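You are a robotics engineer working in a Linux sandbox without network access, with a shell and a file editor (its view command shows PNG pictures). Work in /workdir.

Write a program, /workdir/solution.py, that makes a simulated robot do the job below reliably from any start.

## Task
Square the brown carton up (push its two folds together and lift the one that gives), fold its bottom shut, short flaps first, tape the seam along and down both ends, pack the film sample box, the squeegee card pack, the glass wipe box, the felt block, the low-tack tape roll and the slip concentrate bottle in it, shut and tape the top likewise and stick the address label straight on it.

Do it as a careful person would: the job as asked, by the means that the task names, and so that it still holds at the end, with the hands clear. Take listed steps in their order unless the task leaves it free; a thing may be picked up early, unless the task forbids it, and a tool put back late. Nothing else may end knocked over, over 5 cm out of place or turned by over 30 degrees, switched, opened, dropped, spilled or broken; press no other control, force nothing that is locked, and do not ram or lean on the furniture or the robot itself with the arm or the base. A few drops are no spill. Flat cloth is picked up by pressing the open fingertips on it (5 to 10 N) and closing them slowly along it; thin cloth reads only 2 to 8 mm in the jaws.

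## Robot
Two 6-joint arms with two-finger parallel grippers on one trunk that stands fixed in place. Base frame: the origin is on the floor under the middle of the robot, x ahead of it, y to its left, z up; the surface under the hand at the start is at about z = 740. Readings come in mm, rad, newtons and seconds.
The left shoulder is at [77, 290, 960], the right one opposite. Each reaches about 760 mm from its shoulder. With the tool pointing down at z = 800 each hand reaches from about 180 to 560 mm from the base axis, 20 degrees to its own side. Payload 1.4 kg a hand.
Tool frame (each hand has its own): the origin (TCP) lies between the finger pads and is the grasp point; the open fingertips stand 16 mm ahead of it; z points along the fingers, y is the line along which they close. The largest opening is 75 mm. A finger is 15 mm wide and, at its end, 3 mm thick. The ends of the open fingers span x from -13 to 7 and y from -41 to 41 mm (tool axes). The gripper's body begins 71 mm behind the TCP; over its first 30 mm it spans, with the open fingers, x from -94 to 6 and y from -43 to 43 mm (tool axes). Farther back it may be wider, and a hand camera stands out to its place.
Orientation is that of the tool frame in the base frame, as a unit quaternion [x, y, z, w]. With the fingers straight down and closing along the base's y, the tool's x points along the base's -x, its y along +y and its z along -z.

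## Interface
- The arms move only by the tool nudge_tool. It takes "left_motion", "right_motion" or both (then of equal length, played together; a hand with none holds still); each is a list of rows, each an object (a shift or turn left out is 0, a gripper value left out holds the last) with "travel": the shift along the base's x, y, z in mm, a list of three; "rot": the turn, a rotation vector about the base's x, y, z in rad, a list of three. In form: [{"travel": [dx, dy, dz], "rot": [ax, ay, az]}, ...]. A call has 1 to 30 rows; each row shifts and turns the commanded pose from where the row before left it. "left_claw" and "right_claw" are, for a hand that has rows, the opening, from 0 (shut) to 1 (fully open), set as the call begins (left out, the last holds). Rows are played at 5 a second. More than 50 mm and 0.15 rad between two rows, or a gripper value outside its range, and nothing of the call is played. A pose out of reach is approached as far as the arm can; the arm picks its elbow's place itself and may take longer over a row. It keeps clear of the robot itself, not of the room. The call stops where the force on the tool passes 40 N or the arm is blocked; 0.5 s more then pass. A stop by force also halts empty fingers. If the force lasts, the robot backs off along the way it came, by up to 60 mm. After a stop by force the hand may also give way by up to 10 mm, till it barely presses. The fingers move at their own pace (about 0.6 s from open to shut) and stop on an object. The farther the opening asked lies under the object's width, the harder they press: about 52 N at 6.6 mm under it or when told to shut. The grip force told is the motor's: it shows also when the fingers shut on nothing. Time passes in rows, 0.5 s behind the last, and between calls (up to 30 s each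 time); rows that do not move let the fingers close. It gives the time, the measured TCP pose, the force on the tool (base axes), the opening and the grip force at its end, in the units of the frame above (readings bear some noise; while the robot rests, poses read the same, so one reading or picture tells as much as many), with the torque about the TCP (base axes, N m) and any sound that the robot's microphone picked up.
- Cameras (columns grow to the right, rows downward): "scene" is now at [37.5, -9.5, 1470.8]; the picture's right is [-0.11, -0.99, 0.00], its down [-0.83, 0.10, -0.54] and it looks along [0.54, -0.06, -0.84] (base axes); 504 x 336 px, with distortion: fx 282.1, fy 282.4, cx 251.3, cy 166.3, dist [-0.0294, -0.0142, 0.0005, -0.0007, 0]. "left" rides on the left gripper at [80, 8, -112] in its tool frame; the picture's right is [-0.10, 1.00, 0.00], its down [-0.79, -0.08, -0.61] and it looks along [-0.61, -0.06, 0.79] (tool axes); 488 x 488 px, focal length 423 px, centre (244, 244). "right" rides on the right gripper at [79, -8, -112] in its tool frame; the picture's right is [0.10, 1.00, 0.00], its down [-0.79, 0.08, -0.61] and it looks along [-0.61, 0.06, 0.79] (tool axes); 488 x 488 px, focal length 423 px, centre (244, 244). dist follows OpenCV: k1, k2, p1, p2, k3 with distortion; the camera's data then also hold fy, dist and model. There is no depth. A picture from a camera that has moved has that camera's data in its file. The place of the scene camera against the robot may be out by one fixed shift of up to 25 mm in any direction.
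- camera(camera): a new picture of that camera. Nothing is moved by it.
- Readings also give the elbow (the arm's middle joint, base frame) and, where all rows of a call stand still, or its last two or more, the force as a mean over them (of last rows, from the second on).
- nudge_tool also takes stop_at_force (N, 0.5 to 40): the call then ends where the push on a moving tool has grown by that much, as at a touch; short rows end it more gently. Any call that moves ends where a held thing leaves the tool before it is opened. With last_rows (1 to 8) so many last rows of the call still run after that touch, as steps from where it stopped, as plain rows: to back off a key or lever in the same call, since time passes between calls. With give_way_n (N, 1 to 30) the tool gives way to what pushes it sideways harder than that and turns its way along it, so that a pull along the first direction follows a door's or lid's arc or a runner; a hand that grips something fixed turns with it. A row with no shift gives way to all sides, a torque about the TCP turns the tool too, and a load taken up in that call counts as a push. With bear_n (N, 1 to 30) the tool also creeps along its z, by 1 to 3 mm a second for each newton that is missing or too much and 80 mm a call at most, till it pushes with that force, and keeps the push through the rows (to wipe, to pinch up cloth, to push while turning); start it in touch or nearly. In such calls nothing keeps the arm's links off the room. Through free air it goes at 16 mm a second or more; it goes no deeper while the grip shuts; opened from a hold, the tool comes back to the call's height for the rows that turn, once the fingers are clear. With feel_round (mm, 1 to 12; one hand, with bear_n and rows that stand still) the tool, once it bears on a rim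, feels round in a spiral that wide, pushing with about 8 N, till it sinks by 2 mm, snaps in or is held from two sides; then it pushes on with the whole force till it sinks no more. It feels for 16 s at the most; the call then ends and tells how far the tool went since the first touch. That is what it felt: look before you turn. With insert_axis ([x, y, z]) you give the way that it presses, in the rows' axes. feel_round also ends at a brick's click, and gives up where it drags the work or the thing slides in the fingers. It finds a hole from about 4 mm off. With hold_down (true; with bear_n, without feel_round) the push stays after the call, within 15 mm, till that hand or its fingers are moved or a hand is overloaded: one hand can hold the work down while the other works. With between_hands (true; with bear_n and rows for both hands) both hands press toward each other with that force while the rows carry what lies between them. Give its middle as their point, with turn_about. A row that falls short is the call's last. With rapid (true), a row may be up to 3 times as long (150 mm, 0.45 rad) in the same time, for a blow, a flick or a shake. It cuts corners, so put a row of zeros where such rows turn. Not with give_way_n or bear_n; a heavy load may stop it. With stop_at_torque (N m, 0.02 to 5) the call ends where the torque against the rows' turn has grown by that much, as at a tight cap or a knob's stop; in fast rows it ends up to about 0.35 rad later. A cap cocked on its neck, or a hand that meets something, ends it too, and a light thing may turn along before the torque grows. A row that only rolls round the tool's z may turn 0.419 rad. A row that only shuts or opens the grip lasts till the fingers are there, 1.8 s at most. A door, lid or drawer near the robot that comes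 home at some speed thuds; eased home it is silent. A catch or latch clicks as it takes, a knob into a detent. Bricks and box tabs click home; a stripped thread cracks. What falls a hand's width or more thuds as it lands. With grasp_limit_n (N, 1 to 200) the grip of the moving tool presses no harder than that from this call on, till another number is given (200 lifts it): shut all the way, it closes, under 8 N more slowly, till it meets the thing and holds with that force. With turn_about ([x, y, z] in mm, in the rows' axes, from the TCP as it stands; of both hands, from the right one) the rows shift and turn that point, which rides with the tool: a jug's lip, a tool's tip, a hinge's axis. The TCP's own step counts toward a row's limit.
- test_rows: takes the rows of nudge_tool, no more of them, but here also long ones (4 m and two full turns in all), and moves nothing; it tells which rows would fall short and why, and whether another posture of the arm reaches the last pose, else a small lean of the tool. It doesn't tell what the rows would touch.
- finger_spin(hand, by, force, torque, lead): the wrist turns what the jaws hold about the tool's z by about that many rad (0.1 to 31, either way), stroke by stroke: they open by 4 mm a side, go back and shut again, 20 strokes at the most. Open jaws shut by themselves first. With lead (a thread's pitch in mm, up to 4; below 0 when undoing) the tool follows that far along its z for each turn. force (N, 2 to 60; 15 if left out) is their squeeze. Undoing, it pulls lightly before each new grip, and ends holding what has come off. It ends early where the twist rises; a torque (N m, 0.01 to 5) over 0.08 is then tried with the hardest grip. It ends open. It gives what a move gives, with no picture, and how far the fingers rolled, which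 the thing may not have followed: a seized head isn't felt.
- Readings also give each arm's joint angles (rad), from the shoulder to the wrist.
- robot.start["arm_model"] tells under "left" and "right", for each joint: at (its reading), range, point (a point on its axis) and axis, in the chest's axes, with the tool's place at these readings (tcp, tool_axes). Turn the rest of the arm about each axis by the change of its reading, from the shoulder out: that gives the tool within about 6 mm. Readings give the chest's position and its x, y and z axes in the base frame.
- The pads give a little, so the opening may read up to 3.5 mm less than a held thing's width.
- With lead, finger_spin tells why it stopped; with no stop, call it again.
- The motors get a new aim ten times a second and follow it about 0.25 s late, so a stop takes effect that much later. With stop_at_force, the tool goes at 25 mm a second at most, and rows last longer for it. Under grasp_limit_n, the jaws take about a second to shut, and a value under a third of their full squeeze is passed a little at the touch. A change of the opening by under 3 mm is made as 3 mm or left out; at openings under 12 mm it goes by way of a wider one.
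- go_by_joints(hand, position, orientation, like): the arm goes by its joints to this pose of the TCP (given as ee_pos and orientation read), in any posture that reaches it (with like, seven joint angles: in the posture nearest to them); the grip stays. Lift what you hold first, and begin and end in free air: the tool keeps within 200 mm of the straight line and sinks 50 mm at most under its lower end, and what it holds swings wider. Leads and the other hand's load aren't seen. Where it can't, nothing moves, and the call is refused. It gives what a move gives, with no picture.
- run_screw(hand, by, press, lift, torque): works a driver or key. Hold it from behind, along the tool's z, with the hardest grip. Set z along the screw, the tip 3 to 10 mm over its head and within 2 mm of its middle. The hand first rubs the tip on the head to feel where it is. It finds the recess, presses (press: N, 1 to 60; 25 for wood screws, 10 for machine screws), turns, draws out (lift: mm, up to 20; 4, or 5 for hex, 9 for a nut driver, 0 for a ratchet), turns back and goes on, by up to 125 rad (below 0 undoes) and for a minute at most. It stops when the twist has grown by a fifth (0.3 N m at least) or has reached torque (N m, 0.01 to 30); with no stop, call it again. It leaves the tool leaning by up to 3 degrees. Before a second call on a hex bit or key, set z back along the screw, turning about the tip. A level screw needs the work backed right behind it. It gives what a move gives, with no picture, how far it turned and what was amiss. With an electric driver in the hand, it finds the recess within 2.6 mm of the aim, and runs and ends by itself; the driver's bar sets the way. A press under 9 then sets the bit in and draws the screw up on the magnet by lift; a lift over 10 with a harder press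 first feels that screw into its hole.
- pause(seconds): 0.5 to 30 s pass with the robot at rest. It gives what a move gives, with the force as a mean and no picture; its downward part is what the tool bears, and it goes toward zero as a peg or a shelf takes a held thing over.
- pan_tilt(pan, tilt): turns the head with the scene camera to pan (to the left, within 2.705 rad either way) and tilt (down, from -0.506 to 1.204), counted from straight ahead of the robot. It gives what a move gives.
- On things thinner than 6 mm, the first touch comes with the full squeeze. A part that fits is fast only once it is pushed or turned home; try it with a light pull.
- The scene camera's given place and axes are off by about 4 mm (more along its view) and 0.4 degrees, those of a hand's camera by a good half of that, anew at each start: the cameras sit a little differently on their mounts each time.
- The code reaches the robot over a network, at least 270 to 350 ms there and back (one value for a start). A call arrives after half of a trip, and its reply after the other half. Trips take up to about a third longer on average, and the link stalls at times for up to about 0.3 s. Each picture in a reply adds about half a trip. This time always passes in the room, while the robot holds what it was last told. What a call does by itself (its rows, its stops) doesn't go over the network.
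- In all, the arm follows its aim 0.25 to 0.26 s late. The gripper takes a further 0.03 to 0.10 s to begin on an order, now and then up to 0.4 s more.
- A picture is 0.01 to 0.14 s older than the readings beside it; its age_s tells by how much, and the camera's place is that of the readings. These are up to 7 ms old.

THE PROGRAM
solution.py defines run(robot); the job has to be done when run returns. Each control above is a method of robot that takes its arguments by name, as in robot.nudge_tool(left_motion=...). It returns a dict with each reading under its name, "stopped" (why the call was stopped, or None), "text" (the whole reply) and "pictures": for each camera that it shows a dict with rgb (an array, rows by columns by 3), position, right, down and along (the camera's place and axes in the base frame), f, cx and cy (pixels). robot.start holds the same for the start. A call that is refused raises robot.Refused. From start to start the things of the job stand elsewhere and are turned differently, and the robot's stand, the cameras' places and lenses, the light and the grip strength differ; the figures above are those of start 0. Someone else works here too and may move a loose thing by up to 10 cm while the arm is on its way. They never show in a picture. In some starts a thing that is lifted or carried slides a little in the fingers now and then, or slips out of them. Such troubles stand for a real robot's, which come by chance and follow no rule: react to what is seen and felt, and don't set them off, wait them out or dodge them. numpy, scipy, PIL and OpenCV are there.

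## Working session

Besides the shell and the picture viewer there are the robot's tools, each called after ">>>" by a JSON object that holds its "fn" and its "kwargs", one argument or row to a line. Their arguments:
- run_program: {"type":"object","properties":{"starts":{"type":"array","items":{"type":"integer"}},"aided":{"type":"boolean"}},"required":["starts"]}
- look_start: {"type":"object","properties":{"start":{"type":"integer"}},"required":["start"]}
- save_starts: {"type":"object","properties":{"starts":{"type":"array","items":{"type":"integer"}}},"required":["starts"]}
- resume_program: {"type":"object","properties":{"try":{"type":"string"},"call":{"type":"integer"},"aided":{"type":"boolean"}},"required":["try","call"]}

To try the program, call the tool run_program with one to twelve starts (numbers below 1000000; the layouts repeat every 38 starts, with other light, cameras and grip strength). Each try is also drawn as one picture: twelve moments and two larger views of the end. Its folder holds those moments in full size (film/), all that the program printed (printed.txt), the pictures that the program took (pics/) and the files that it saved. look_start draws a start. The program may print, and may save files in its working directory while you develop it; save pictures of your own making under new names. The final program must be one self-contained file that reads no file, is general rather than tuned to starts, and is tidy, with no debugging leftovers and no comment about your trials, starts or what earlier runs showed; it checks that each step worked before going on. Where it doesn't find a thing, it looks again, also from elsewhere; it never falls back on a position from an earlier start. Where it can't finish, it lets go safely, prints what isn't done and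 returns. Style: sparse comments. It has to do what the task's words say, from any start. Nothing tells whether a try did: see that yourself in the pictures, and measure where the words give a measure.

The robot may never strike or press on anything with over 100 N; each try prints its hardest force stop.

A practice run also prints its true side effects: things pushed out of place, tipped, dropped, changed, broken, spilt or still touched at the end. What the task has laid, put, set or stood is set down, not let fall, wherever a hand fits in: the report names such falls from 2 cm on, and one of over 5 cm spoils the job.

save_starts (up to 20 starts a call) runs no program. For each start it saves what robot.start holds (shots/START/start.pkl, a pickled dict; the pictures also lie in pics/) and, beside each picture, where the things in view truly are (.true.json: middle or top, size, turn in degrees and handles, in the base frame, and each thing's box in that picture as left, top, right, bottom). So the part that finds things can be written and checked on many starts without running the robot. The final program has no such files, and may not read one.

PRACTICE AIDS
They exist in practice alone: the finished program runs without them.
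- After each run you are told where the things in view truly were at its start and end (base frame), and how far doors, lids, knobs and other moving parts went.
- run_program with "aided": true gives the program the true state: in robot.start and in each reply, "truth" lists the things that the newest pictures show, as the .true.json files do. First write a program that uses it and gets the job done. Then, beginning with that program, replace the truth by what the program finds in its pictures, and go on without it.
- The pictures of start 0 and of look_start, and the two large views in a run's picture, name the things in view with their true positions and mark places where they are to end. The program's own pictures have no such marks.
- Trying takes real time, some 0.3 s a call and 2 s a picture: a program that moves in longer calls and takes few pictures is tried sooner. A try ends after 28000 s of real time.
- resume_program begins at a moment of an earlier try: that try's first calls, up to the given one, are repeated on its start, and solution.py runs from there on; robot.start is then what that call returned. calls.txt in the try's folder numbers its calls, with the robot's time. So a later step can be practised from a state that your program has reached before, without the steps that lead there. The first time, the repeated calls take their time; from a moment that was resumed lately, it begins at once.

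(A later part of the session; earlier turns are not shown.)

```bash
cd /workdir && cat src/geom.py src/cam.py src/room.py src/bot.py
```

```text
import itertools
import math
import re
import numpy as np
import cv2
from scipy import ndimage, optimize
from scipy.spatial.transform import Rotation

SIDES = ('left', 'right')
SIGN = {'left': 1.0, 'right': -1.0}
OTHER = {'left': 'right', 'right': 'left'}
TABLE = 740.0
EX, EY, EZ = np.eye(3)
rad, deg = math.radians, math.degrees


def vec(*a):
    return np.array(a, float)


def norm(v):
    return float(np.linalg.norm(v))


def unit(v):
    return np.asarray(v, float) / norm(v)


def wrap(a, period=2 * math.pi):
    return (a + period / 2) % period - period / 2


def heading_of(v):
    return math.atan2(v[1], v[0])


def rot(axis, angle):
    return Rotation.from_rotvec(unit(axis) * angle).as_matrix()


def rotvec(R):
    return Rotation.from_matrix(R[:3, :3]).as_rotvec()


def pose(p=(0, 0, 0), R=np.eye(3)):
    T = np.eye(4)
    T[:3, :3], T[:3, 3] = R, p
    return T


def inv(T):
    return pose(-T[:3, :3].T @ T[:3, 3], T[:3, :3].T)


def apply(T, p):
    return np.asarray(p, float) @ T[:3, :3].T + T[:3, 3]


def shifted(T, d):
    return pose(T[:3, 3] + d, T[:3, :3])


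def turned(T, axis, angle, about=None):
    about = T[:3, 3] if about is None else about
    R = rot(axis, angle)
    return pose(about + R @ (T[:3, 3] - about), R @ T[:3, :3])


def blend(A, B, t):
    w = rotvec(B[:3, :3] @ A[:3, :3].T)
    return pose(A[:3, 3] + t * (B[:3, 3] - A[:3, 3]), Rotation.from_rotvec(w * t).as_matrix() @ A[:3, :3])


def facing(z, x):
    """Tool axes with the fingers along z and the camera side towards x."""
    z = unit(z)
    x = unit(np.asarray(x, float) - z * np.dot(x, z))
    return np.column_stack([x, np.cross(z, x), z])


# ---------------------------------------------------------------- arm kinematics

UPPER, FORE, FORE_BEND, WRIST, TOOL = 264.0, 252.2, 0.2402, 73.9, vec(44.0, 0.0, 166.4)
LOW = vec(-2.583, -1.535, 0.035, -1.535, 0.035, -2.059)
HIGH = vec(3.019, 2.059, 3.054, 1.535, 3.106, 2.059)


def arm_points(side, q):
    """Shoulder, elbow, the two wrist points and the tool pose for six joint angles."""
    s = SIGN[side]
    r = vec(math.cos(q[0]), -s * math.sin(q[0]), 0)
    t = np.cross(EZ, r)

    def along(a):
        return r * math.sin(a) + EZ * math.cos(a)
    shoulder = vec(60, s * 300, 960) + 20 * r
    elbow = shoulder + UPPER * along(q[1])
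    wrist = elbow + FORE * along(q[1] + q[2] - FORE_BEND)
    a = q[1] + q[2] + q[3]
    palm = wrist + WRIST * along(a)
    yaw_axis = along(a - math.pi / 2)
    R = rot(yaw_axis, s * (q[4] - math.pi / 2)) @ np.column_stack([-yaw_axis, t, along(a)]) @ rot(EZ, -s * q[5])
    return shoulder, elbow, wrist, palm, pose(palm + R @ TOOL, R)


def solve_arm(side, T):
    """Joint angles for a tool pose and their least distance from a limit (negative: out of reach)."""
    s = SIGN[side]
    R = T[:3, :3]
    w = T[:3, 3] - R @ TOOL - vec(60, s * 300, 960)
    q0 = math.atan2(-s * w[1], w[0])
    r = vec(math.cos(q0), -s * math.sin(q0), 0)
    t = vec(-r[1], r[0], 0)
    z = R[:, 2]
    a = math.atan2(-(z @ r), -z[2]) + math.pi
    a = a - 2 * math.pi if a > 1.6 * math.pi else a
    q4 = math.pi / 2 + s * math.asin(np.clip(z @ t, -1, 1))
    u, v = w @ r - 20 - WRIST * math.sin(a), w[2] - WRIST * math.cos(a)
    c = (u * u + v * v - UPPER ** 2 - FORE ** 2) / (2 * UPPER * FORE)
    bend = math.acos(np.clip(c, -1, 1))
    q1 = math.atan2(u, v) - math.atan2(FORE * math.sin(bend), UPPER + FORE * math.cos(bend))
    q2 = bend + FORE_BEND
    x0 = r * math.cos(a) - EZ * math.sin(a)
    q5 = -s * math.atan2(-(R[:, 1] @ x0), R[:, 0] @ x0)
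    q = vec(q0, q1, q2, a - q1 - q2, q4, q5)
    margin = min((q - LOW).min(), (HIGH - q).min(), bend - 0.15 if c < 1 else 0.85 - c)
    return q, float(margin)


# ---------------------------------------------------------------- pictures

class View:
    """A picture with its camera's lens and pose (x right, y down, z along)."""

    def __init__(self, picture):
        self.rgb = np.asarray(picture['rgb'], np.float32)
        x, z = unit(picture['right']), unit(picture['along'])
        x = unit(x - z * (x @ z))
        self.pose = pose(picture['position'], np.column_stack([x, np.cross(z, x), z]))
        self.focal = vec(picture['f'], picture.get('fy', picture['f']))
        self.centre = vec(picture['cx'], picture['cy'])
        self.dist = np.asarray(picture.get('dist', np.zeros(5)), float)
        self.size = vec(self.rgb.shape[1], self.rgb.shape[0])

    def bend(self, u):
        k1, k2, p1, p2, k3 = self.dist
        x, y = u[..., 0], u[..., 1]
        r = np.minimum(x * x + y * y, 2.0)
        return np.stack([x * k + 2 * p1 * x * y + p2 * (r + 2 * x * x), y * k + p1 * (r + 2 * y * y) + 2 * p2 * x * y], -1)

    def project(self, points, camera=None):
        c = apply(inv(self.pose if camera is None else camera), points)
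        return self.bend(c[..., :2] / np.maximum(c[..., 2:], 1.0)) * self.focal + self.centre

    def rays(self, pixels):
        d = (np.asarray(pixels, float) - self.centre) / self.focal
        u = d.copy()
        for _ in range(8):
            u += d - self.bend(u)
        return np.concatenate([u, np.ones_like(u[..., :1])], -1) @ self.pose[:3, :3].T

    def on_level(self, pixels, z):
        d = self.rays(pixels)
        return self.pose[:3, 3] + d * ((z - self.pose[2, 3]) / d[..., 2:])

    def inside(self, pixels, border=2):
        return ((pixels >= border) & (pixels <= self.size - 1 - border)).all(-1)


def sample(image, pixels):
    m = np.asarray(pixels, np.float32).reshape(-1, 1, 2)
    out = [cv2.remap(image, m[i:i + 30000], None, cv2.INTER_LINEAR, borderMode=cv2.BORDER_REPLICATE) for i in range(0, len(m), 30000)]
    return np.concatenate(out).reshape(np.shape(pixels)[:-1] + image.shape[2:])


# ---------------------------------------------------------------- keeping clear

BODY = [(pose((-30, 0, 700)), vec(200, 410, 170)), (pose((0, 0, 1200)), vec(45, 45, 400))]
REACH = vec(450, 450, 350, 220, 190, 110)


def block(T, low, high):
    """A solid box given by two corners in the frame T."""
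    low, high = np.asarray(low, float), np.asarray(high, float)
    return T @ pose((low + high) / 2), abs(high - low) / 2


def beads(solids, size):
    """Balls that fill the solids: rows of x, y, z, radius."""
    out = []
    for T, half in solids:
        n = np.maximum(1, np.round(2 * half / size)).astype(int)
        cells = np.stack(np.meshgrid(*[(2 * np.arange(k) + 1) / k - 1 for k in n]), -1).reshape(-1, 3) * half
        out += [np.c_[apply(T, cells), np.full(len(cells), 0.8 * norm(half / n))]]
    return np.concatenate(out)


def hand_balls(side, opening, fingers=True):
    w, c = opening / 2, 8 * SIGN[side]
    balls = [(-44, 0, -135, 32), (-44, 0, -105, 33), (5, c, -122, 11), (30, c, -120, 11), (55, c, -118, 11), (86, c, -118, 19)]
    for s in (-1, 1):
        balls += [(x, 24 * s, -72, 25) for x in (-72, -44, -16)] + [(x, s * (w + 12), -52, 17) for x in (-72, -40, -8)]
        balls += [(-8, s * (w + 6), -27, 15), (-32, s * (w + 4), -31, 11), (-6, s * (w + 1), -6, 10), (0, s * w, 10, 6)] * fingers
    return np.array(balls, float)


def arm_balls(side, Q, tool):
    """Centres and radii of the balls that stand for an arm, for many postures at once."""
    s = SIGN[side]
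    q = np.atleast_2d(Q).T[..., None]
    r = np.cos(q[0]) * EX - s * np.sin(q[0]) * EY
    t = s * np.sin(q[0]) * EX + np.cos(q[0]) * EY

    def along(a):
        return r * np.sin(a) + EZ * np.cos(a)
    shoulder = vec(60, s * 300, 960) + 20 * r
    elbow = shoulder + UPPER * along(q[1])
    knee = elbow + 60 * along(q[1] + q[2] - math.pi / 2)
    wrist = elbow + FORE * along(q[1] + q[2] - FORE_BEND)
    a, yaw, roll = q[1] + q[2] + q[3], s * (q[4] - math.pi / 2), -s * q[5]
    link, back = along(a), along(a - math.pi / 2)
    palm = wrist + WRIST * link
    across, z = t * np.cos(yaw) - link * np.sin(yaw), link * np.cos(yaw) + t * np.sin(yaw)
    axes = np.stack([across * np.sin(roll) - back * np.cos(roll), across * np.cos(roll) + back * np.sin(roll), z], 1)
    links = [(shoulder + (elbow - shoulder) * k, 42) for k in (0.5, 0.75)] + [(elbow, 48), (knee, 42)]
    links += [(knee + (wrist - knee) * k, 33) for k in (0.2, 0.4, 0.6, 0.8, 1)]
    links += [((wrist + palm) / 2, 33), (palm, 35), (palm + 45 * back, 32), (palm + 72 * back, 33)]
    centres = np.concatenate([np.stack([p for p, _ in links], 1), palm[:, None] + (tool[:, :3] + TOOL) @ axes], 1)
    return centres, np.r_[[k for _, k in links], tool[:, 3]]


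def distances(points, solids):
    """Distance of each point from the nearest solid (negative inside)."""
    best = np.full(points.shape[:-1], 1e3)
    for T, half in solids:
        d = abs((points - T[:3, 3]) @ T[:3, :3]) - half
        best = np.minimum(best, np.sqrt((np.maximum(d, 0) ** 2).sum(-1)) + np.minimum(d.max(-1), 0))
    return best


def ball_gaps(first, second):
    (a, ra), (b, rb) = first, second
    d = (a * a).sum(-1)[:, :, None] + (b * b).sum(-1)[:, None] - 2 * a @ b.transpose(0, 2, 1)
    return (np.sqrt(np.maximum(d, 0)) - ra[:, None] - rb).min((1, 2))


def line(a, b, step=18.0):
    return np.linspace(a, b, 2 + int(norm((b - a) * REACH) / step))


def find_way(start, goal, free):
    """Joint-space corners of a path from start to goal on which free() holds, or None."""
    def joins(a, b):
        return free(line(a, b)).all()
    if joins(start, goal):
        return [start, goal]
    rng = np.random.default_rng(1)
    trees = [([start], [-1]), ([goal], [-1])]

    def grow(tree, target):
        nodes, parents = tree
        k = int(np.argmin((((np.array(nodes) - target) * REACH) ** 2).sum(1)))
        steps = line(nodes[k], target)[:40]
        good = int(np.argmin(np.r_[free(steps), False])) - 1
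        if good < 1:
            return False
        for i in [*range(6, good, 6), good]:
            nodes.append(steps[i])
            parents.append(k)
            k = len(nodes) - 1
        return np.allclose(nodes[-1], target)

    def branch(tree):
        k, out = len(tree[0]) - 1, []
        while k >= 0:
            out.append(tree[0][k])
            k = tree[1][k]
        return out
    for n in range(900):
        spread = 0.3 + n / 400
        target = start + (goal - start) * rng.random() + rng.normal(size=6) * spread
        size = len(trees[n % 2][0])
        grow(trees[n % 2], np.clip(target, LOW + 0.1, HIGH - 0.1))
        if len(trees[n % 2][0]) > size and grow(trees[1 - n % 2], trees[n % 2][0][-1]):
            path = branch(trees[0])[::-1] + branch(trees[1])[1:]
            break
    else:
        return None
    for _ in range(60):
        if len(path) < 3:
            break
        i, j = sorted(rng.choice(len(path) - 1, 2, replace=False))
        a, b = (path[k] + (path[k + 1] - path[k]) * rng.random() for k in (i, j))
        if joins(a, b):
            path = path[:i + 1] + [a, b] + path[j + 1:]
    k = 0
    while k + 2 < len(path):
        if joins(path[k], path[k + 2]):
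            del path[k + 1]
        else:
            k += 1
    return path


# ---------------------------------------------------------------- motion

class Trouble(Exception):
    pass


TIP = vec(0, 0, 16)
STIFFNESS = vec(80, 80, 80, 10, 10, 10)
LAG = np.radians([0.25, 0.6, 0.55, 0.35, 0.5, 0.4])
PLAY = np.radians([0.16, 0.04, 0.02, 0.04, 0.04, 0.05])
FLEX = np.radians([0.0, -0.04, -0.06, -0.5, -0.3, -0.1])
SKEW_SPREAD = np.r_[np.radians([1.5, 1.5, 1.5, 2.5, 2.5, 2.5]), np.radians([0.04, 0.08, 0.3, 0.3]),
                    4, 4, 4, np.radians([0.5] * 3), 2, 2, 2, np.radians([0.25] * 3)]


def small(x):
    return pose(x[:3], Rotation.from_rotvec(x[3:6]).as_matrix())


def twist(T):
    return np.r_[T[:3, 3], rotvec(T)]


def joint_axes(side, q):
    s = SIGN[side]
    shoulder, elbow, wrist, palm, T = arm_points(side, q)
    t = vec(s * math.sin(q[0]), math.cos(q[0]), 0)
    axes = np.array([-s * EZ, t, t, t, s * unit(np.cross(palm - wrist, t)), -s * T[:3, 2]])
    return np.array([vec(60, s * 300, 960), shoulder, elbow, wrist, palm, palm]), axes, T


def torques(side, q, point, force):
    """Joint torques (N m) made by a force at a point."""
    origins, axes, _ = joint_axes(side, q)
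    return (np.cross(point - origins, force) * axes).sum(1) / 1000


def own_weight(side, q):
    shoulder, elbow, wrist, palm, T = arm_points(side, q)
    origins, axes, _ = joint_axes(side, q)
    total = np.zeros(6)
    for count, mass, point in ((2, 1.2, (shoulder + elbow) / 2), (3, 1.0, (elbow + wrist) / 2), (4, 0.45, wrist),
                               (5, 0.4, palm), (6, 0.7, apply(T, (-38, 0, -95)))):
        total[:count] += (np.cross(point - origins, -9.81e-3 * mass * EZ) * axes).sum(1)[:count]
    return total


class Arm:
    """One arm: what it was told, and how its true pose differs from its readings."""

    def __init__(self, side, reading):
        self.side = side
        self.skew = np.zeros(len(SKEW_SPREAD))
        self.sent = reading
        self.way = np.zeros(6)
        self.trim = np.zeros(6)
        self.load = (0.0, np.zeros(3))
        self.press, self.contact = np.zeros(3), TIP
        self.opening, self.holds = 75.0, np.zeros((0, 4))
        self.aim = self.true(reading)

    def balls(self, Q, opening=None, fingers=True):
        hand = hand_balls(self.side, self.opening if opening is None else opening, fingers)
        return arm_balls(self.side, Q, np.r_[hand, self.holds])

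    def carried(self, q):
        """Joint torques from the thing in the hand and from the push that is asked for."""
        weight, centre = self.load
        if not weight and not self.press.any():
            return np.zeros(6)
        T = arm_points(self.side, q)[4]
        return torques(self.side, q, apply(T, centre), -weight * EZ) + torques(self.side, q, apply(T, self.contact), -self.press)

    def bent(self, q, skew, way):
        flex = FLEX + np.r_[0, skew[6:10], 0]
        return skew[:6] - flex * (own_weight(self.side, q) + self.carried(q)) - PLAY * way

    def mount(self, skew):
        foot = pose((60, SIGN[self.side] * 300, 960))
        return foot @ small(skew[10:16]) @ inv(foot)

    def true(self, reading, skew=None, way=None):
        skew, way = self.skew if skew is None else skew, self.way if way is None else way
        q = solve_arm(self.side, reading)[0]
        bent = arm_points(self.side, q + self.bent(q, skew, way))[4]
        return self.mount(skew) @ bent @ inv(arm_points(self.side, q)[4]) @ reading

    def joints(self, T):
        """Motor angles that bring the tool truly to T, and their distance from the limits."""
        q, margin = solve_arm(self.side, inv(self.mount(self.skew)) @ T)
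        reach = min(q[2] - FORE_BEND - 0.15, margin if q[2] <= FORE_BEND + 1e-6 else 9)
        q = q - self.bent(q, self.skew, self.way)
        return q, float(min((q - LOW).min(), (HIGH - q).min(), reach))

    def reached(self, q):
        return self.true(arm_points(self.side, q)[4])

    def order(self, T, press):
        """The pose to command next, with friction and load allowed for."""
        step = self.joints(T)[0] - self.joints(self.aim)[0]
        self.way = np.clip(self.way + step / rad(0.15), -1, 1)
        self.trim = self.trim * np.exp(-abs(step) / 0.12)
        self.aim, self.press = T, press
        q = self.joints(T)[0]
        q = q + LAG * self.way + self.trim - self.carried(q) / STIFFNESS
        self.sent = arm_points(self.side, np.clip(q, LOW + 0.012, HIGH - 0.012))[4]
        return self.sent


class Bot:
    """Both arms, moved in true base coordinates."""

    def __init__(self, robot):
        self.robot = robot
        self.last = robot.start
        self.arm = {h: Arm(h, self.reading(h)) for h in SIDES}
        self.solids = {}
        self.heard = ''

    def reading(self, h):
        return pose(self.last[h + '_ee_pos'], Rotation.from_quat(self.last[h + '_orientation']).as_matrix())

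    def at(self, h):
        return self.arm[h].true(self.reading(h))

    def aim(self, h):
        return self.arm[h].aim

    def width(self, h):
        return self.last[h + '_width']

    def error(self, h):
        return self.at(h)[:3, 3] - self.aim(h)[:3, 3]

    def push(self, h):
        """The outer force on the tool, from how far the joints stand off their aims."""
        arm = self.arm[h]
        q = solve_arm(h, self.reading(h))[0]
        off = (q - solve_arm(h, arm.sent)[0] + LAG * arm.way) * STIFFNESS - arm.carried(q)
        point = apply(self.at(h), arm.contact)
        J = np.column_stack([torques(h, q, point, e) for e in np.eye(3)])
        noise = LAG * STIFFNESS
        return np.linalg.lstsq(J / noise[:, None], off / noise, rcond=None)[0] - arm.press

    def move(self, left=None, right=None, speed=180.0, spin=0.6, claw=None, rest=0, press=None, least=1, **options):
        """Play lists of poses, both hands in step; returns why it stopped early, or None."""
        paths = {h: [p] if isinstance(p, np.ndarray) else list(p) for h, p in zip(SIDES, (left, right)) if p is not None}
        for h in [*(claw or {}), *(press or {})]:
            paths.setdefault(h, [self.aim(h)])
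        tracks = {h: [self.aim(h)] for h in paths}
        for k in range(max(len(p) for p in paths.values())):
            ends = {h: (tracks[h][-1], p[min(k, len(p) - 1)]) for h, p in paths.items()}
            n = max(max(norm(b[:3, 3] - a[:3, 3]) / speed, norm(rotvec(b @ inv(a))) / spin) for a, b in ends.values())
            n = max(1, math.ceil(5 * n - 1e-6), least)
            for h, (a, b) in ends.items():
                tracks[h] += [blend(a, b, (i + 1) / n) for i in range(n)]
        for h, t in tracks.items():
            t += [t[-1]] * rest
            worst = min((self.arm[h].joints(T) for T in t), key=lambda a: a[1])
            if worst[1] < -0.01: print('  !! margin', h, round(worst[1], 2), [round(float(a), 2) for a in worst[0]]) #DEV
        count = len(next(iter(tracks.values()))) - 1
        chunk = math.ceil(count / math.ceil(count / 26))
        ramp = np.minimum(np.arange(count + 1) / (count - rest), 1)[:, None]
        for h in tracks:
            now = self.arm[h].press
            tracks[h] = list(zip(tracks[h], now + ramp * (np.asarray((press or {}).get(h, now)) - now)))
        for i in range(0, count, chunk):
            stop = self.play({h: t[i:i + chunk + 1] for h, t in tracks.items()}, claw or {}, options)
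            if stop:
                return stop
        return None

    def play(self, tracks, claw, options):
        orders = {h: [self.arm[h].sent] + [self.arm[h].order(*step) for step in t[1:]] for h, t in tracks.items()}
        while len(next(iter(orders.values()))) > 1:
            fine = {h: o[:1] for h, o in orders.items()}
            for k in range(len(next(iter(orders.values()))) - 1):
                n = max(max(norm(o[k + 1][:3, 3] - o[k][:3, 3]) / 49.5, norm(rotvec(o[k + 1] @ inv(o[k]))) / 0.149) for o in orders.values())
                n = max(1, math.ceil(n))
                for h, o in orders.items():
                    fine[h] += [blend(o[k], o[k + 1], (i + 1) / n) for i in range(n)]
            call = {h + '_motion': [{'travel': (B[:3, 3] - A[:3, 3]).tolist(), 'rot': rotvec(B @ inv(A)).tolist()}
                                    for A, B in zip(o[:30], o[1:31])] for h, o in fine.items()}
            call.update({h + '_claw': float(np.clip(w / 75.0, 0, 1)) for h, w in claw.items()})
            self.last = self.robot.nudge_tool(**call, **options)
            for h, w in claw.items():
                self.arm[h].opening = max(w, min(self.width(h), self.arm[h].opening))
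            self.heard += ' '.join(re.findall(r'heard: ([^\n]*)', self.last['text']))
            self.log(tracks) #DEV
            stop = self.last['stopped'] or ('out of reach' if 'out of reach' in self.last['text'] else None)
            if not stop:
                orders = {h: o[30:] for h, o in fine.items()}
            elif 'left the tool' in stop and not any(self.arm[h].load[0] for h in tracks):
                row = int(re.search(r'row (\d+)', stop)[1])
                orders = {h: [self.reading(h)] + o[min(row, len(o) - 1):] for h, o in fine.items()}
            else:
                for h in tracks:
                    self.resync(h)
                return stop
        return None

    def pause(self, seconds):
        self.last = self.robot.pause(seconds=seconds)

    def resync(self, h):
        arm = self.arm[h]
        arm.sent, arm.way, arm.trim, arm.press = self.reading(h), np.zeros(6), np.zeros(6), np.zeros(3)
        arm.aim = self.at(h)

    def settle(self, *hands, within=1.5, tries=3):
        """In free air: trim the orders till the hands are where they were sent."""
        for _ in range(tries):
            off = [h for h in hands if norm(self.error(h)) > within]
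            if not off:
                break
            for h in off:
                arm = self.arm[h]
                arm.trim = np.clip(arm.trim + 0.8 * (arm.joints(arm.aim)[0] - solve_arm(h, self.reading(h))[0]), -0.15, 0.15)
            self.move(**{h: self.aim(h) for h in off})

    def posture(self, h, T=None):
        return solve_arm(h, self.aim(h) if T is None else T)[0]

    def gaps(self, h, Q, skip=(), other=None, opening=None, instead=None):
        """Least distance of an arm from the room and from the other arm, for each posture."""
        mine = centres, radii = self.arm[h].balls(Q, opening, 'fingers' not in skip)
        solids = [s for name, group in {**self.solids, **(instead or {})}.items() if name not in skip for s in group]
        gap = (distances(centres, solids) - radii).min(1)
        gap = np.minimum(gap, (distances(centres[:, 2:], BODY) - radii[2:]).min(1) - 5)
        gap = np.minimum(gap, ball_gaps((centres[:, :2], radii[:2]), (centres[:, 9:], radii[9:])))
        if 'table' not in skip:
            gap = np.minimum(gap, (centres[..., 2] - radii).min(1) - TABLE)
        if 'arm' not in skip:
            gap = np.minimum(gap, ball_gaps(mine, self.arm[OTHER[h]].balls(self.posture(OTHER[h]) if other is None else other)) - 5)
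        return gap

    def merit(self, h, poses, enough=25.0, **how):
        """How well an arm can take these poses, in mm of clearance; negative where it cannot."""
        solved = [self.arm[h].joints(T) for T in poses]
        slack = min(m for _, m in solved) - 0.03
        if slack < 0:
            return 100 * slack - 100
        return min(float(self.gaps(h, np.array([self.posture(h, T) for T in poses]), **how).min()), 200 * slack, enough)

    def travel(self, left=None, right=None, claw=None, clear=28.0, speed=240.0):
        """Go to poses through free air, round whatever is known to stand in the way."""
        goals = {h: T for h, T in zip(SIDES, (left, right)) if T is not None}
        claw = claw or {}
        ends = {h: (self.posture(h), self.posture(h, T)) for h, T in goals.items()}

        def test(h, other=None):
            opening = max(self.arm[h].opening, claw.get(h, 0))
            (a, b), need = ends[h], self.gaps(h, np.array(ends[h]), other=other, opening=opening) - 1
            limit = min(0.12, *[(np.minimum(q - LOW, HIGH - q)).min() - 1e-3 for q in ends[h]])

            def free(Q):
                ramp = np.minimum(*[k + 0.2 * np.linalg.norm((Q - q) * REACH, axis=1) for k, q in zip(need, (a, b))])
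                inside = (np.minimum(Q - LOW, HIGH - Q).min(1) > limit) & (Q[:, 2] > min(0.5, a[2], b[2]) - 1e-3)
                return inside & (self.gaps(h, Q, other=other, opening=opening) > np.minimum(clear, ramp))
            return free
        for order in [list(goals), list(goals)[::-1]][:len(goals)]:
            ways, other = {}, None
            for h in order:
                blocked = self.gaps(h, ends[h][1], skip=[*self.solids, 'table'], other=other)[0] < -3
                ways[h] = None if blocked else find_way(*ends[h], test(h, other))
                other = ends[h][1]
            if all(ways.values()):
                break
        else:
            raise Trouble('no free way for the %s arm' % ' and '.join(goals))
        paths = {h: self.rows_along(h, ways[h], goals[h], speed) for h in order}
        if len(paths) == 2:
            n = max(map(len, paths.values()))
            both = {h: p + p[-1:] * (n - len(p)) for h, p in paths.items()}
            gaps = ball_gaps(*[self.arm[h].balls(np.array([self.posture(h, T) for T in p])) for h, p in both.items()])
            if gaps.min() > min(50.0, gaps[0] - 1, gaps[-1] - 1):
                return self.move(**both, claw=claw, speed=245, spin=0.745)
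        for h, path in paths.items():
            stop = self.move(**{h: path}, claw={k: w for k, w in claw.items() if k == h}, speed=245, spin=0.745)
            if stop:
                return stop
        return None

    def rows_along(self, h, way, goal, speed):
        """Poses a row apart along a joint-space path, easing off at its corners."""
        poses = []
        for a, b in zip(way, way[1:]):
            Ts = [arm_points(h, q)[4] for q in np.linspace(a, b, 9)]
            n = 8 * max(max(norm(B[:3, 3] - A[:3, 3]), 300 * norm(rotvec(B @ inv(A)))) for A, B in zip(Ts, Ts[1:])) / (0.17 * speed)
            steps = np.linspace(0, 1, math.ceil(n + 1e-6) + 1)[1:]
            poses += [arm_points(h, a + (b - a) * t)[4] for t in steps]
        return poses[:-1] + [goal]
```

```bash
cd /workdir && cat src/shapes.py src/fold.py src/tape.py
```

```text
# ---------------------------------------------------------------- the things

LENGTH, WIDTH, FLAP, BOARD = 220.0, 150.0, 75.5, 3.5
RIM = {'front': 50.5, 'back': 50.5, 'left': 46.8, 'right': 46.8}
END = {'top': 1.0, 'bottom': -1.0}
SHORT, LONG = ('left', 'right'), ('front', 'back')


def wall_frames(B, shear):
    """For each wall its inner face's frame (x along it, y outward, z to the top) and its length."""
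    across = vec(-math.cos(shear), math.sin(shear), 0)
    out = {}
    for name, middle, along, size in (('front', across * WIDTH / 2, EX, LENGTH), ('back', -across * WIDTH / 2, -EX, LENGTH),
                                      ('left', -EX * LENGTH / 2, across, WIDTH), ('right', EX * LENGTH / 2, -across, WIDTH)):
        out[name] = B @ pose(middle, np.column_stack([along, np.cross(EZ, along), EZ])), size
    return out


def flap_frame(W, wall, end, angle):
    """A flap's frame at its crease: y outward, z to its free edge."""
    return W @ pose((0, 0, END[end] * RIM[wall]), rot(EY, 0 if end == 'top' else math.pi) @ rot(EX, angle))


class Carton:
    """Where the carton is (x to its right wall, z to its top), how square, and how its flaps stand."""

    def __init__(self, B, shear):
        self.pose, self.shear = B, shear
        self.flaps = {(wall, end): 0.0 for wall in RIM for end in END}

    def crease(self, wall, end, angle=0.0):
        return flap_frame(wall_frames(self.pose, self.shear)[wall][0], wall, end, angle)

    def flap(self, wall, end):
        half = (LENGTH if wall in LONG else WIDTH) / 2
        return block(self.crease(wall, end, self.flaps[wall, end]), (-half, 0, 0), (half, BOARD, FLAP))

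    def solids(self, but=()):
        walls = [block(W, (-size / 2, 0, -RIM[wall]), (size / 2, BOARD, RIM[wall]))
                 for wall, (W, size) in wall_frames(self.pose, self.shear).items()]
        return walls + [self.flap(*key) for key in self.flaps if key not in but]


# ---------------------------------------------------------------- folding

RIDGES = np.array([(-44, 12, -46), (-44, -12, -46), (4, 17, -46), (4, -17, -46)], float)


def pointed(point, R, contact=TIP):
    return pose(np.asarray(point, float) - R @ contact, R)


def leaning(heading, lean, roll=0.0):
    """Tool axes with the fingers leant from straight down towards a heading; the camera is on top at no roll."""
    d = vec(math.cos(heading), math.sin(heading), 0)
    return facing(d * math.sin(lean) - EZ * math.cos(lean), d * math.cos(lean) + EZ * math.sin(lean)) @ rot(EZ, roll)


def sole_path(C, heading, roll, angles):
    """Poses that bear down on a flap's free edge with a flank of the shut fingers; heading 0 is tips inward."""
    toes = math.copysign(1, math.cos(heading))
    R = leaning(heading - math.pi / 2, rad(55), roll)
    ridges = RIDGES @ R.T
    rise = np.arctan2(ridges[:, 2], toes * ridges[:, 1])
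    ridge = unit(RIDGES[np.argmin(rise)])
    reach = abs(math.cos(rise.min())) / max(abs((R @ ridge)[1]), 0.5)
    for angle in angles:
        slope = rad(np.interp(angle, (0, 15, 35), (16, 10, 0)))
        want = -toes * slope + rad(np.interp(angle, (65, 95), (0, 13 * (toes > 0))))
        contact = TIP + ridge * 26 * reach + vec(5 * np.sign(ridge[0]), 3 * np.sign(ridge[1]), -2)
        T = pointed(rot(EX, rad(angle)) @ (0, BOARD, FLAP), rot(EX, toes * (want - rise.min())) @ R, contact)
        yield C @ T, contact, C[:3, :3] @ (0, -math.tan(slope), -1)


class Folding:
    def choose(self, options, what, least=0.0):
        """The best of (score, ...) options."""
        best = max(options, key=lambda o: o[0], default=None)
        if best is None or best[0] < least:
            raise Trouble('found no way to ' + what + ('' if best is None else ' (%.0f)' % best[0]))
        print('   choose', what, [round(a, 2) if isinstance(a, float) else a for a in best if isinstance(a, (int, float, str))]) #DEV
        return best[1:]

    def aside(self, h):
        return pose((210, SIGN[h] * 470, 1010), facing((0.25, 0, -1), -EX))

    def alone(self, h, T, **how):
        """Bring one hand to T with the other out of its way."""
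        b, o = self.bot, OTHER[h]
        near = b.gaps(h, b.posture(h, T), skip=[*b.solids, 'table'])[0] < 90
        b.travel(**{h: T}, **({o: self.aside(o)} if near else {}), **how)

    def together(self, **how):
        try:
            self.bot.travel(**how)
        except Trouble:
            self.bot.travel(left=self.aside('left'))
            self.bot.travel(**how)

    def stand_up(self, end, goals):
        """Pinch the upper flap at one end of the lying carton and stand the carton with that end up."""
        b, box = self.bot, self.box
        wall = max(LONG, key=lambda w: box.crease(w, end)[2, 3])

        def pinch(tilt, slant, along, side):
            return box.crease(wall, end, -tilt) @ pose((along, BOARD / 2, 55), facing((math.sin(slant), 0, -math.cos(slant)), side * EX))

        def way(start, goal):
            inward = -(goal @ inv(box.pose) @ box.crease(wall, end))[:3, 1]
            A, B = shifted(start, 45 * EZ), shifted(goal, 30 * EZ + 25 * inward)
            return [shifted(blend(A, B, t), 45 * math.sin(math.pi * t) * EZ) for t in np.linspace(0, 1, 9)] + [shifted(goal, 12 * EZ + 18 * inward)]

        def options():
            for h, tilt, slant, along, side in itertools.product(SIDES, (15, 25), range(-60, 61, 15), (-40, 0, 40), (1, -1)):
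                grip, held = pinch(rad(tilt), rad(slant), along, side), inv(box.pose) @ pinch(0, rad(slant), along, side)
                first = min(b.merit(h, [grip], skip=['carton', 'arm']), b.merit(h, [grip @ pose((0, 0, -55))], opening=60, skip=['arm']))
                for cost, goal in goals if first > 0 else []:
                    path = [T @ held for T in way(grip @ inv(held), goal)]
                    score = min(first, b.merit(h, path + [goal @ held @ pose((0, 0, -40))], skip=['carton', 'arm']))
                    yield score - 0.1 * (tilt - 15) - 0.03 * abs(along) - cost, h, tilt, slant, along, grip, held, path, goal
        h, tilt, _, _, grip, held, path, goal = self.choose(options(), 'stand the carton up')
        arm = b.arm[h]
        astride = shifted(grip, -0.9 * tilt * EZ)
        self.alone(h, astride @ pose((0, 0, -55)), claw={h: 60})
        b.settle(h)
        b.move(**{h: astride}, speed=60)
        b.move(**{h: grip}, claw={h: 0}, least=3, rest=2)
        arm.load = (1.0, inv(held)[:3, 3])
        self.note('pinched') #DEV
        b.move(**{h: path[:-1]}, speed=110, spin=0.45, rest=2)
        self.note('path') #DEV
        b.move(**{h: [path[-1], shifted(goal, -4 * EZ) @ held]}, speed=35)
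        self.note('down') #DEV
        arm.load = (0.0, np.zeros(3))
        b.move(claw={h: 30}, rest=2)
        self.note('open') #DEV
        b.move(**{h: goal @ held @ pose((0, 0, -40))}, speed=70)
        box.pose = goal
        self.survey()

    def soles(self, wall, end, angle, hands, shifts):
        """Ways to fold a flap inward, each with its score."""
        b, box = self.bot, self.box
        angles = np.linspace(deg(box.flaps[wall, end]), angle, 10)
        rest = {'carton': box.solids(but=[(wall, end)] + [(w, end) for w in RIM if box.flaps[w, end] > rad(30)])}
        for h, shift, heading, roll in itertools.product(hands, shifts, (0, 20, -20, 180, 160, 200), range(-90, 91, 30)):
            C = shifted(box.crease(wall, end), shift * self.seam(end)[:3, 0])
            steps = list(sole_path(C, rad(heading), rad(roll), angles))
            sweep = [shifted(steps[0][0], 30 * EZ)] + [T for T, _, _ in steps[::3]]
            score = b.merit(h, sweep, skip=['arm'], opening=0, instead=rest)
            yield score - 10 * abs(math.sin(rad(heading))) - 0.04 * (abs(roll) + abs(shift)), h, heading, roll, sweep, steps

    def pins(self, wall, end, beside):
        """Ways to hold a flap down with the left fingertips while the one on the wall beside is folded."""
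        b, box = self.bot, self.box
        C, leftward = box.crease(wall, end), self.seam(end)[:3, 0]
        away = np.sign(C[:3, 0] @ (leftward if wall in LONG else C[:3, 3] - box.crease(beside, end)[:3, 3]))
        rest = {'carton': box.solids(but=[(wall, end)])}
        angles = np.linspace(min(box.flaps[wall, end], rad(85)), math.pi / 2, 3)
        for out, veer, lean, roll in itertools.product((65, 85) if wall in LONG else (20, 32), (0, 20, -20), (15, 30, 45, 55), (180, 135, 225, 90, -90)):
            R = leaning(heading_of(-leftward) + rad(veer), rad(lean), rad(roll))
            poses = [pointed(apply(box.crease(wall, end, a), (away * out, BOARD, 50)), R) for a in angles]
            poses = [shifted(poses[0], z * EZ) for z in (60, 15)] + poses
            yield b.merit('left', poses[::2], skip=['arm', 'fingers'], opening=0, instead=rest) - 0.03 * lean, (out, veer, lean, roll), poses

    def pairs(self, soles, pins):
        b = self.bot
        soles, pins = (sorted(options, key=lambda o: -o[0])[:n] for options, n in ((soles, 20), (pins, 50)))
        down, up = (b.arm['left'].balls(np.array([b.posture('left', o[-1][k]) for o in pins]), 0) for k in (-1, 0))
        for score, *_, sweep, steps in soles:
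            right = [b.arm['right'].balls(b.posture('right', T), 0) for T in sweep]
            room = np.min([ball_gaps(down, r) for r in right] + [ball_gaps(up, right[0])], 0) - 8
            for (own, how, poses), gap in zip(pins, room):
                yield min(score, own, gap) + 0.1 * min(own, gap, 25), str((score, _, own, how, gap)), sweep, steps, poses

    def press_flap(self, wall, end, dwell=3.0, pinned=None):
        """Fold a flap inward; the left hand keeps the flap on the wall named by pinned down meanwhile."""
        b, box = self.bot, self.box
        what = 'fold the %s %s flap' % (wall, end)
        if pinned:
            h, soles = 'right', self.soles(wall, end, 86, ['right'], (-15, -45, -70))
            _, sweep, steps, pin = self.choose(self.pairs(soles, self.pins(pinned, end, wall)), what, -8)
            self.together(left=pin[0], right=sweep[0], claw={'left': 0, 'right': 0})
            b.move(left=pin[1], speed=80)
            b.settle('left', within=2)
            b.move(left=pin[2:], press={'left': -(6.5 if pinned in LONG else 3.5) * EZ}, speed=35)
            self.note('pinned') #DEV
        else:
            h, *_, sweep, steps = self.choose(self.soles(wall, end, 86, SIDES, [0]), what, -8)
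            self.alone(h, sweep[0], claw={h: 0})
        b.settle(h, within=2.5)
        b.move(**{h: steps[0][0]}, speed=50)
        force = 5.5 if wall in SHORT else 8.0
        for i in (1, 4, 7):
            b.arm[h].contact = steps[i + 1][1]
            b.move(**{h: [T for T, _, _ in steps[i:i + 3]]}, press={h: force * steps[i + 2][2]}, speed=35)
            self.note('press') #DEV
        b.pause(dwell)
        b.move(**{h: [T for T, _, _ in steps[-2:3:-1]] + [shifted(steps[4][0], 35 * EZ)]}, press={h: np.zeros(3)}, speed=90)
        b.arm[h].contact = TIP
        box.flaps[wall, end] = rad(47)
        if pinned:
            b.move(left=pin[-2::-1], press={'left': np.zeros(3)}, speed=80)
        self.survey()

    def break_crease(self, wall, end, depth, gap, dwell=0.0):
        """With a finger each side of the wall, bend the flap well past level so that it stays down."""
        b, box = self.bot, self.box
        C = box.crease(wall, end)

        def options():
            for h, side, lean in itertools.product(SIDES, (1, -1), range(-45, 46, 5)):
                R = facing((math.sin(rad(lean)), 0, -math.cos(rad(lean))), side * EX)
                poses = [C @ pointed((0.5 * depth * math.tan(rad(lean)), -15, z), R) for z in (65, 20, 0, -depth)]
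                rest = {'carton': [box.flap(w, end) for w in LONG]}
                score = min(b.merit(h, poses, skip=['carton', 'arm'], opening=60), b.merit(h, poses, skip=['arm'], opening=60, instead=rest) + 8)
                yield score - 0.1 * abs(lean), h, lean, poses
        h, _, (above, touch, level, deep) = self.choose(options(), 'set the %s %s flap' % (wall, end))
        self.alone(h, above, claw={h: 60})
        b.settle(h, within=2)
        b.move(**{h: [touch, level]}, press={h: -7 * EZ}, speed=50)
        self.note('level') #DEV
        b.move(**{h: deep}, press={h: -6 * EZ}, speed=40)
        self.note('deep') #DEV
        b.move(claw={h: gap}, press={h: -4 * EZ}, rest=2)
        self.note('squeezed') #DEV
        if dwell:
            b.pause(dwell)
        b.move(claw={h: 60}, rest=2)
        b.move(**{h: [level, above]}, press={h: np.zeros(3)}, speed=90)
        box.flaps[wall, end] = rad(90)
        self.survey()


# ---------------------------------------------------------------- taping

ROLL, ROLLER, ROLLER_RADIUS = vec(38, 9, 0), vec(142, -50, -1), 12.0
GUN_LEVEL = TABLE + 29
GUN_SOLIDS = [((-16, -45, -29), (92, 63, 29)), ((-153, -30, -15), (-16, -8, 15)), ((85, -63, -29), (154, -15, 25))]
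GUN_BALLS = np.array([(38 + 30 * math.cos(a), 9 + 30 * math.sin(a), 0, 30) for a in np.arange(6) * math.pi / 3]
                     + [(x, -19, 0, 17) for x in (-140, -110, -80, -50, -25)]
                     + [(x, y, z, 15) for x, y in ((140, -48), (112, -42), (85, -40)) for z in (-14, 12)])
FIRST_GRIP = pose((-68, -19, -6), facing(-EZ, -EX))
WORK_GRIP = pose((-50, -19, -6), facing(-EZ, EX))
END_ROLL, TAIL, LEAN_IN, LEAN_OUT = LENGTH / 2 + BOARD + ROLLER_RADIUS, 58.0, -20.0, 44.0


def gun_at(S, s, z, lean):
    """The gun with its roller's axis at (s, z) over the seam S and its handle leant forward by lean."""
    x, y = vec(-math.sin(lean), 0, -math.cos(lean)), vec(-math.cos(lean), 0, math.sin(lean))
    return S @ pointed((s, 0, z), np.column_stack([x, y, np.cross(x, y)]), ROLLER)


class Taping:
    def gun_lies(self, G):
        self.gun = G
        self.bot.solids['gun'] = [block(G, *corners) for corners in GUN_SOLIDS]

    def grip_gun(self, grip):
        b, arm = self.bot, self.bot.arm['right']
        self.alone('right', shifted(self.gun @ grip, 60 * EZ), claw={'right': 60})
        b.settle('right')
        self.find_gun(grip)
        b.move(right=shifted(self.gun @ grip, 30 * EZ), speed=80)
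        b.move(right=self.gun @ grip, speed=80)
        b.settle('right', within=2, tries=1)
        b.move(claw={'right': 0}, rest=3)
        arm.load = (4.3, apply(inv(grip), (20, 0, 0)))
        arm.holds = np.c_[apply(inv(grip), GUN_BALLS[:, :3]), GUN_BALLS[:, 3]]
        del b.solids['gun']
        b.move(right=shifted(self.gun @ grip, 45 * EZ), speed=60)

    def lay_gun(self, G, grip):
        b, arm = self.bot, self.bot.arm['right']
        b.move(right=shifted(G @ grip, 25 * EZ), speed=100)
        b.move(right=G @ grip, speed=40)
        arm.load, arm.holds = (0.0, np.zeros(3)), np.zeros((0, 4))
        b.move(right=G @ grip, rest=1)
        b.move(claw={'right': 60}, rest=2)
        b.move(right=shifted(G @ grip, 60 * EZ), speed=120)
        self.gun_lies(G)

    def turn_gun(self):
        self.grip_gun(FIRST_GRIP)
        self.lay_gun(shifted(turned(self.gun, EZ, rad(50), apply(self.gun, ROLL)), (-50, -30, 0)), FIRST_GRIP)

    def seam(self, end):
        """Frame on the shut flaps: x along the seam from right to left, z up."""
        B = self.box.pose
        x = unit(B[:3, 0] * (1, 1, 0))
        x = x * np.sign(x @ (-0.4, 1, 0))
        return pose(apply(B, (0, 0, END[end] * (RIM['front'] + BOARD))), np.column_stack([x, np.cross(EZ, x), EZ]))

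    def tape_path(self, S):
        marks = ((-165, -40, LEAN_IN), (-END_ROLL, -TAIL, LEAN_IN), (-END_ROLL, 0, LEAN_IN), (0, 12, 0),
                 (105, 12, LEAN_OUT - 12), (END_ROLL, -TAIL, LEAN_OUT), (END_ROLL + 30, -TAIL, LEAN_OUT - 20))
        return [gun_at(S, s, z, rad(lean)) @ WORK_GRIP for s, z, lean in marks]

    def seam_hold(self, S, z):
        return S @ pointed((55, 0, z), leaning(math.pi, rad(40), math.pi))

    def side_hold(self, S):
        """Where the left hand can bear on the carton while the gun goes down the far end."""
        b = self.bot
        gun = b.arm['right'].balls(np.array([b.posture('right', T) for T in self.tape_path(S)[4:]]), 22)
        for s, heading, lean, roll in itertools.product((-60, 0, 60), (90, 120, 150), (35, 55), (180, 120)):
            T = S @ pointed((s, -50, 0), leaning(rad(heading), rad(lean), rad(roll)))
            poses = [shifted(T, 12 * EZ), shifted(T, 45 * EZ)]
            score = b.merit('left', poses, skip=['arm', 'carton'], opening=0)
            if score > 0:
                score = min(score, ball_gaps(gun, b.arm['left'].balls(b.posture('left', T), 0)).min() - 10)
            yield score - 0.02 * (abs(s) + lean), s, heading, lean, roll, T

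    def roll_to(self, S, s, z, lean, force, speed=35.0):
        """Run the roller to a place, bearing on the carton with a force given in the seam's axes."""
        b = self.bot
        goal, push = gun_at(S, s, z, rad(lean)) @ WORK_GRIP, S[:3, :3] @ force
        b.move(right=goal, press={'right': push}, speed=speed, spin=0.35, least=3)
        miss = self.roller(S) - (s, 0, z)
        free = np.asarray(force) == 0
        if abs(miss[free]).max() > 3:
            b.move(right=shifted(goal, -S[:3, :3] @ np.clip(miss * free, -10, 10)), speed=30)
        self.rep(S, (s, z)) #DEV

    def roller(self, S):
        return apply(inv(S) @ self.bot.at('right') @ inv(WORK_GRIP), ROLLER)

    def tape(self, end):
        b, box = self.bot, self.box
        S = self.seam(end)
        b.arm['right'].contact = apply(inv(WORK_GRIP), ROLLER)
        b.travel(right=self.tape_path(S)[0], left=self.seam_hold(S, 80), claw={'left': 64}, speed=180)
        b.settle('left')
        b.move(left=self.seam_hold(S, 38), speed=60)
        b.move(left=self.seam_hold(S, 20), press={'left': -10 * EZ}, speed=30)
        b.move(left=self.seam_hold(S, 0), press={'left': -16 * EZ}, claw={'left': 26}, speed=18)
        for wall in RIM:
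            box.flaps[wall, end] = rad(90)
        self.survey()
        self.ck('held') #DEV
        S = self.seam(end)
        b.move(right=gun_at(S, -END_ROLL - 14, -TAIL, rad(LEAN_IN)) @ WORK_GRIP, speed=60)
        b.settle('right')
        self.roll_to(S, -END_ROLL, -TAIL, LEAN_IN, (0, 0, 0), speed=20)
        self.roll_to(S, -END_ROLL, -TAIL, LEAN_IN, (5.5, 0, 0))
        self.roll_to(S, -END_ROLL, -25, LEAN_IN, (5.5, 0, 0))
        self.roll_to(S, -END_ROLL, -9, LEAN_IN, (4.5, 0, 0), speed=15)
        self.roll_to(S, -END_ROLL, -9, LEAN_IN, (0, 0, 0))
        b.move(right=[gun_at(S, s, z, rad(LEAN_IN)) @ WORK_GRIP for s, z in ((-END_ROLL - 3, 8), (-119, 17))], speed=30)
        self.roll_to(S, -106, 14, LEAN_IN, (0, 0, 0), speed=20)
        self.roll_to(S, -106, 12, LEAN_IN, (0, 0, -6))
        self.roll_to(S, -50, 12, -8, (0, 0, -7))
        self.roll_to(S, 8, 12, 0, (0, 0, -9))
        b.move(press={'left': np.zeros(3)}, least=3)
        b.move(left=shifted(b.aim('left'), S[:3, :3] @ (30, 0, 50)), speed=80)
        b.travel(left=self.aside('left'), claw={'left': 0})
        self.roll_to(S, 60, 12, 18, (0, 0, -7))
        self.roll_to(S, 104, 12, LEAN_OUT - 12, (0, 0, -5.5), speed=25)
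        self.survey()
        *_, hold = self.choose(self.side_hold(S), 'hold the carton')
        b.travel(left=shifted(hold, 45 * EZ))
        b.move(left=hold, speed=50)
        b.move(press={'left': -15 * EZ}, least=4)
        self.ck('side') #DEV
        self.roll_to(S, 104, 12, LEAN_OUT - 12, (0, 0, 0))
        b.move(right=[gun_at(S, s, z, rad(LEAN_OUT)) @ WORK_GRIP for s, z in ((121, 15), (END_ROLL + 4, 6))], speed=30)
        self.roll_to(S, END_ROLL + 2, -10, LEAN_OUT, (0, 0, 0), speed=20)
        self.roll_to(S, END_ROLL, -10, LEAN_OUT, (-4.5, 0, 0))
        self.roll_to(S, END_ROLL, -TAIL, LEAN_OUT, (-5.5, 0, 0), speed=25)
        self.ck('down') #DEV
        self.cut(S)

    def cut(self, S):
        b = self.bot
        b.heard = ''
        for lean in (36, 29, 22, 15):
            self.roll_to(S, END_ROLL + 0.4 * (LEAN_OUT - lean), -TAIL, lean, (-3, 0, 0))
            if 'snap' in b.heard:
                break
        self.roll_to(S, END_ROLL + 25, -TAIL, lean, (0, 0, 0))
        b.move(press={'left': np.zeros(3)}, least=3)
        b.move(left=shifted(b.aim('left'), 50 * EZ), right=gun_at(S, END_ROLL + 40, -TAIL + 30, rad(lean)) @ WORK_GRIP, speed=60)
        b.arm['right'].contact = TIP
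        b.travel(left=self.aside('left'))
        b.travel(right=shifted(self.gun @ WORK_GRIP, 60 * EZ))
        self.lay_gun(self.gun, WORK_GRIP)
```

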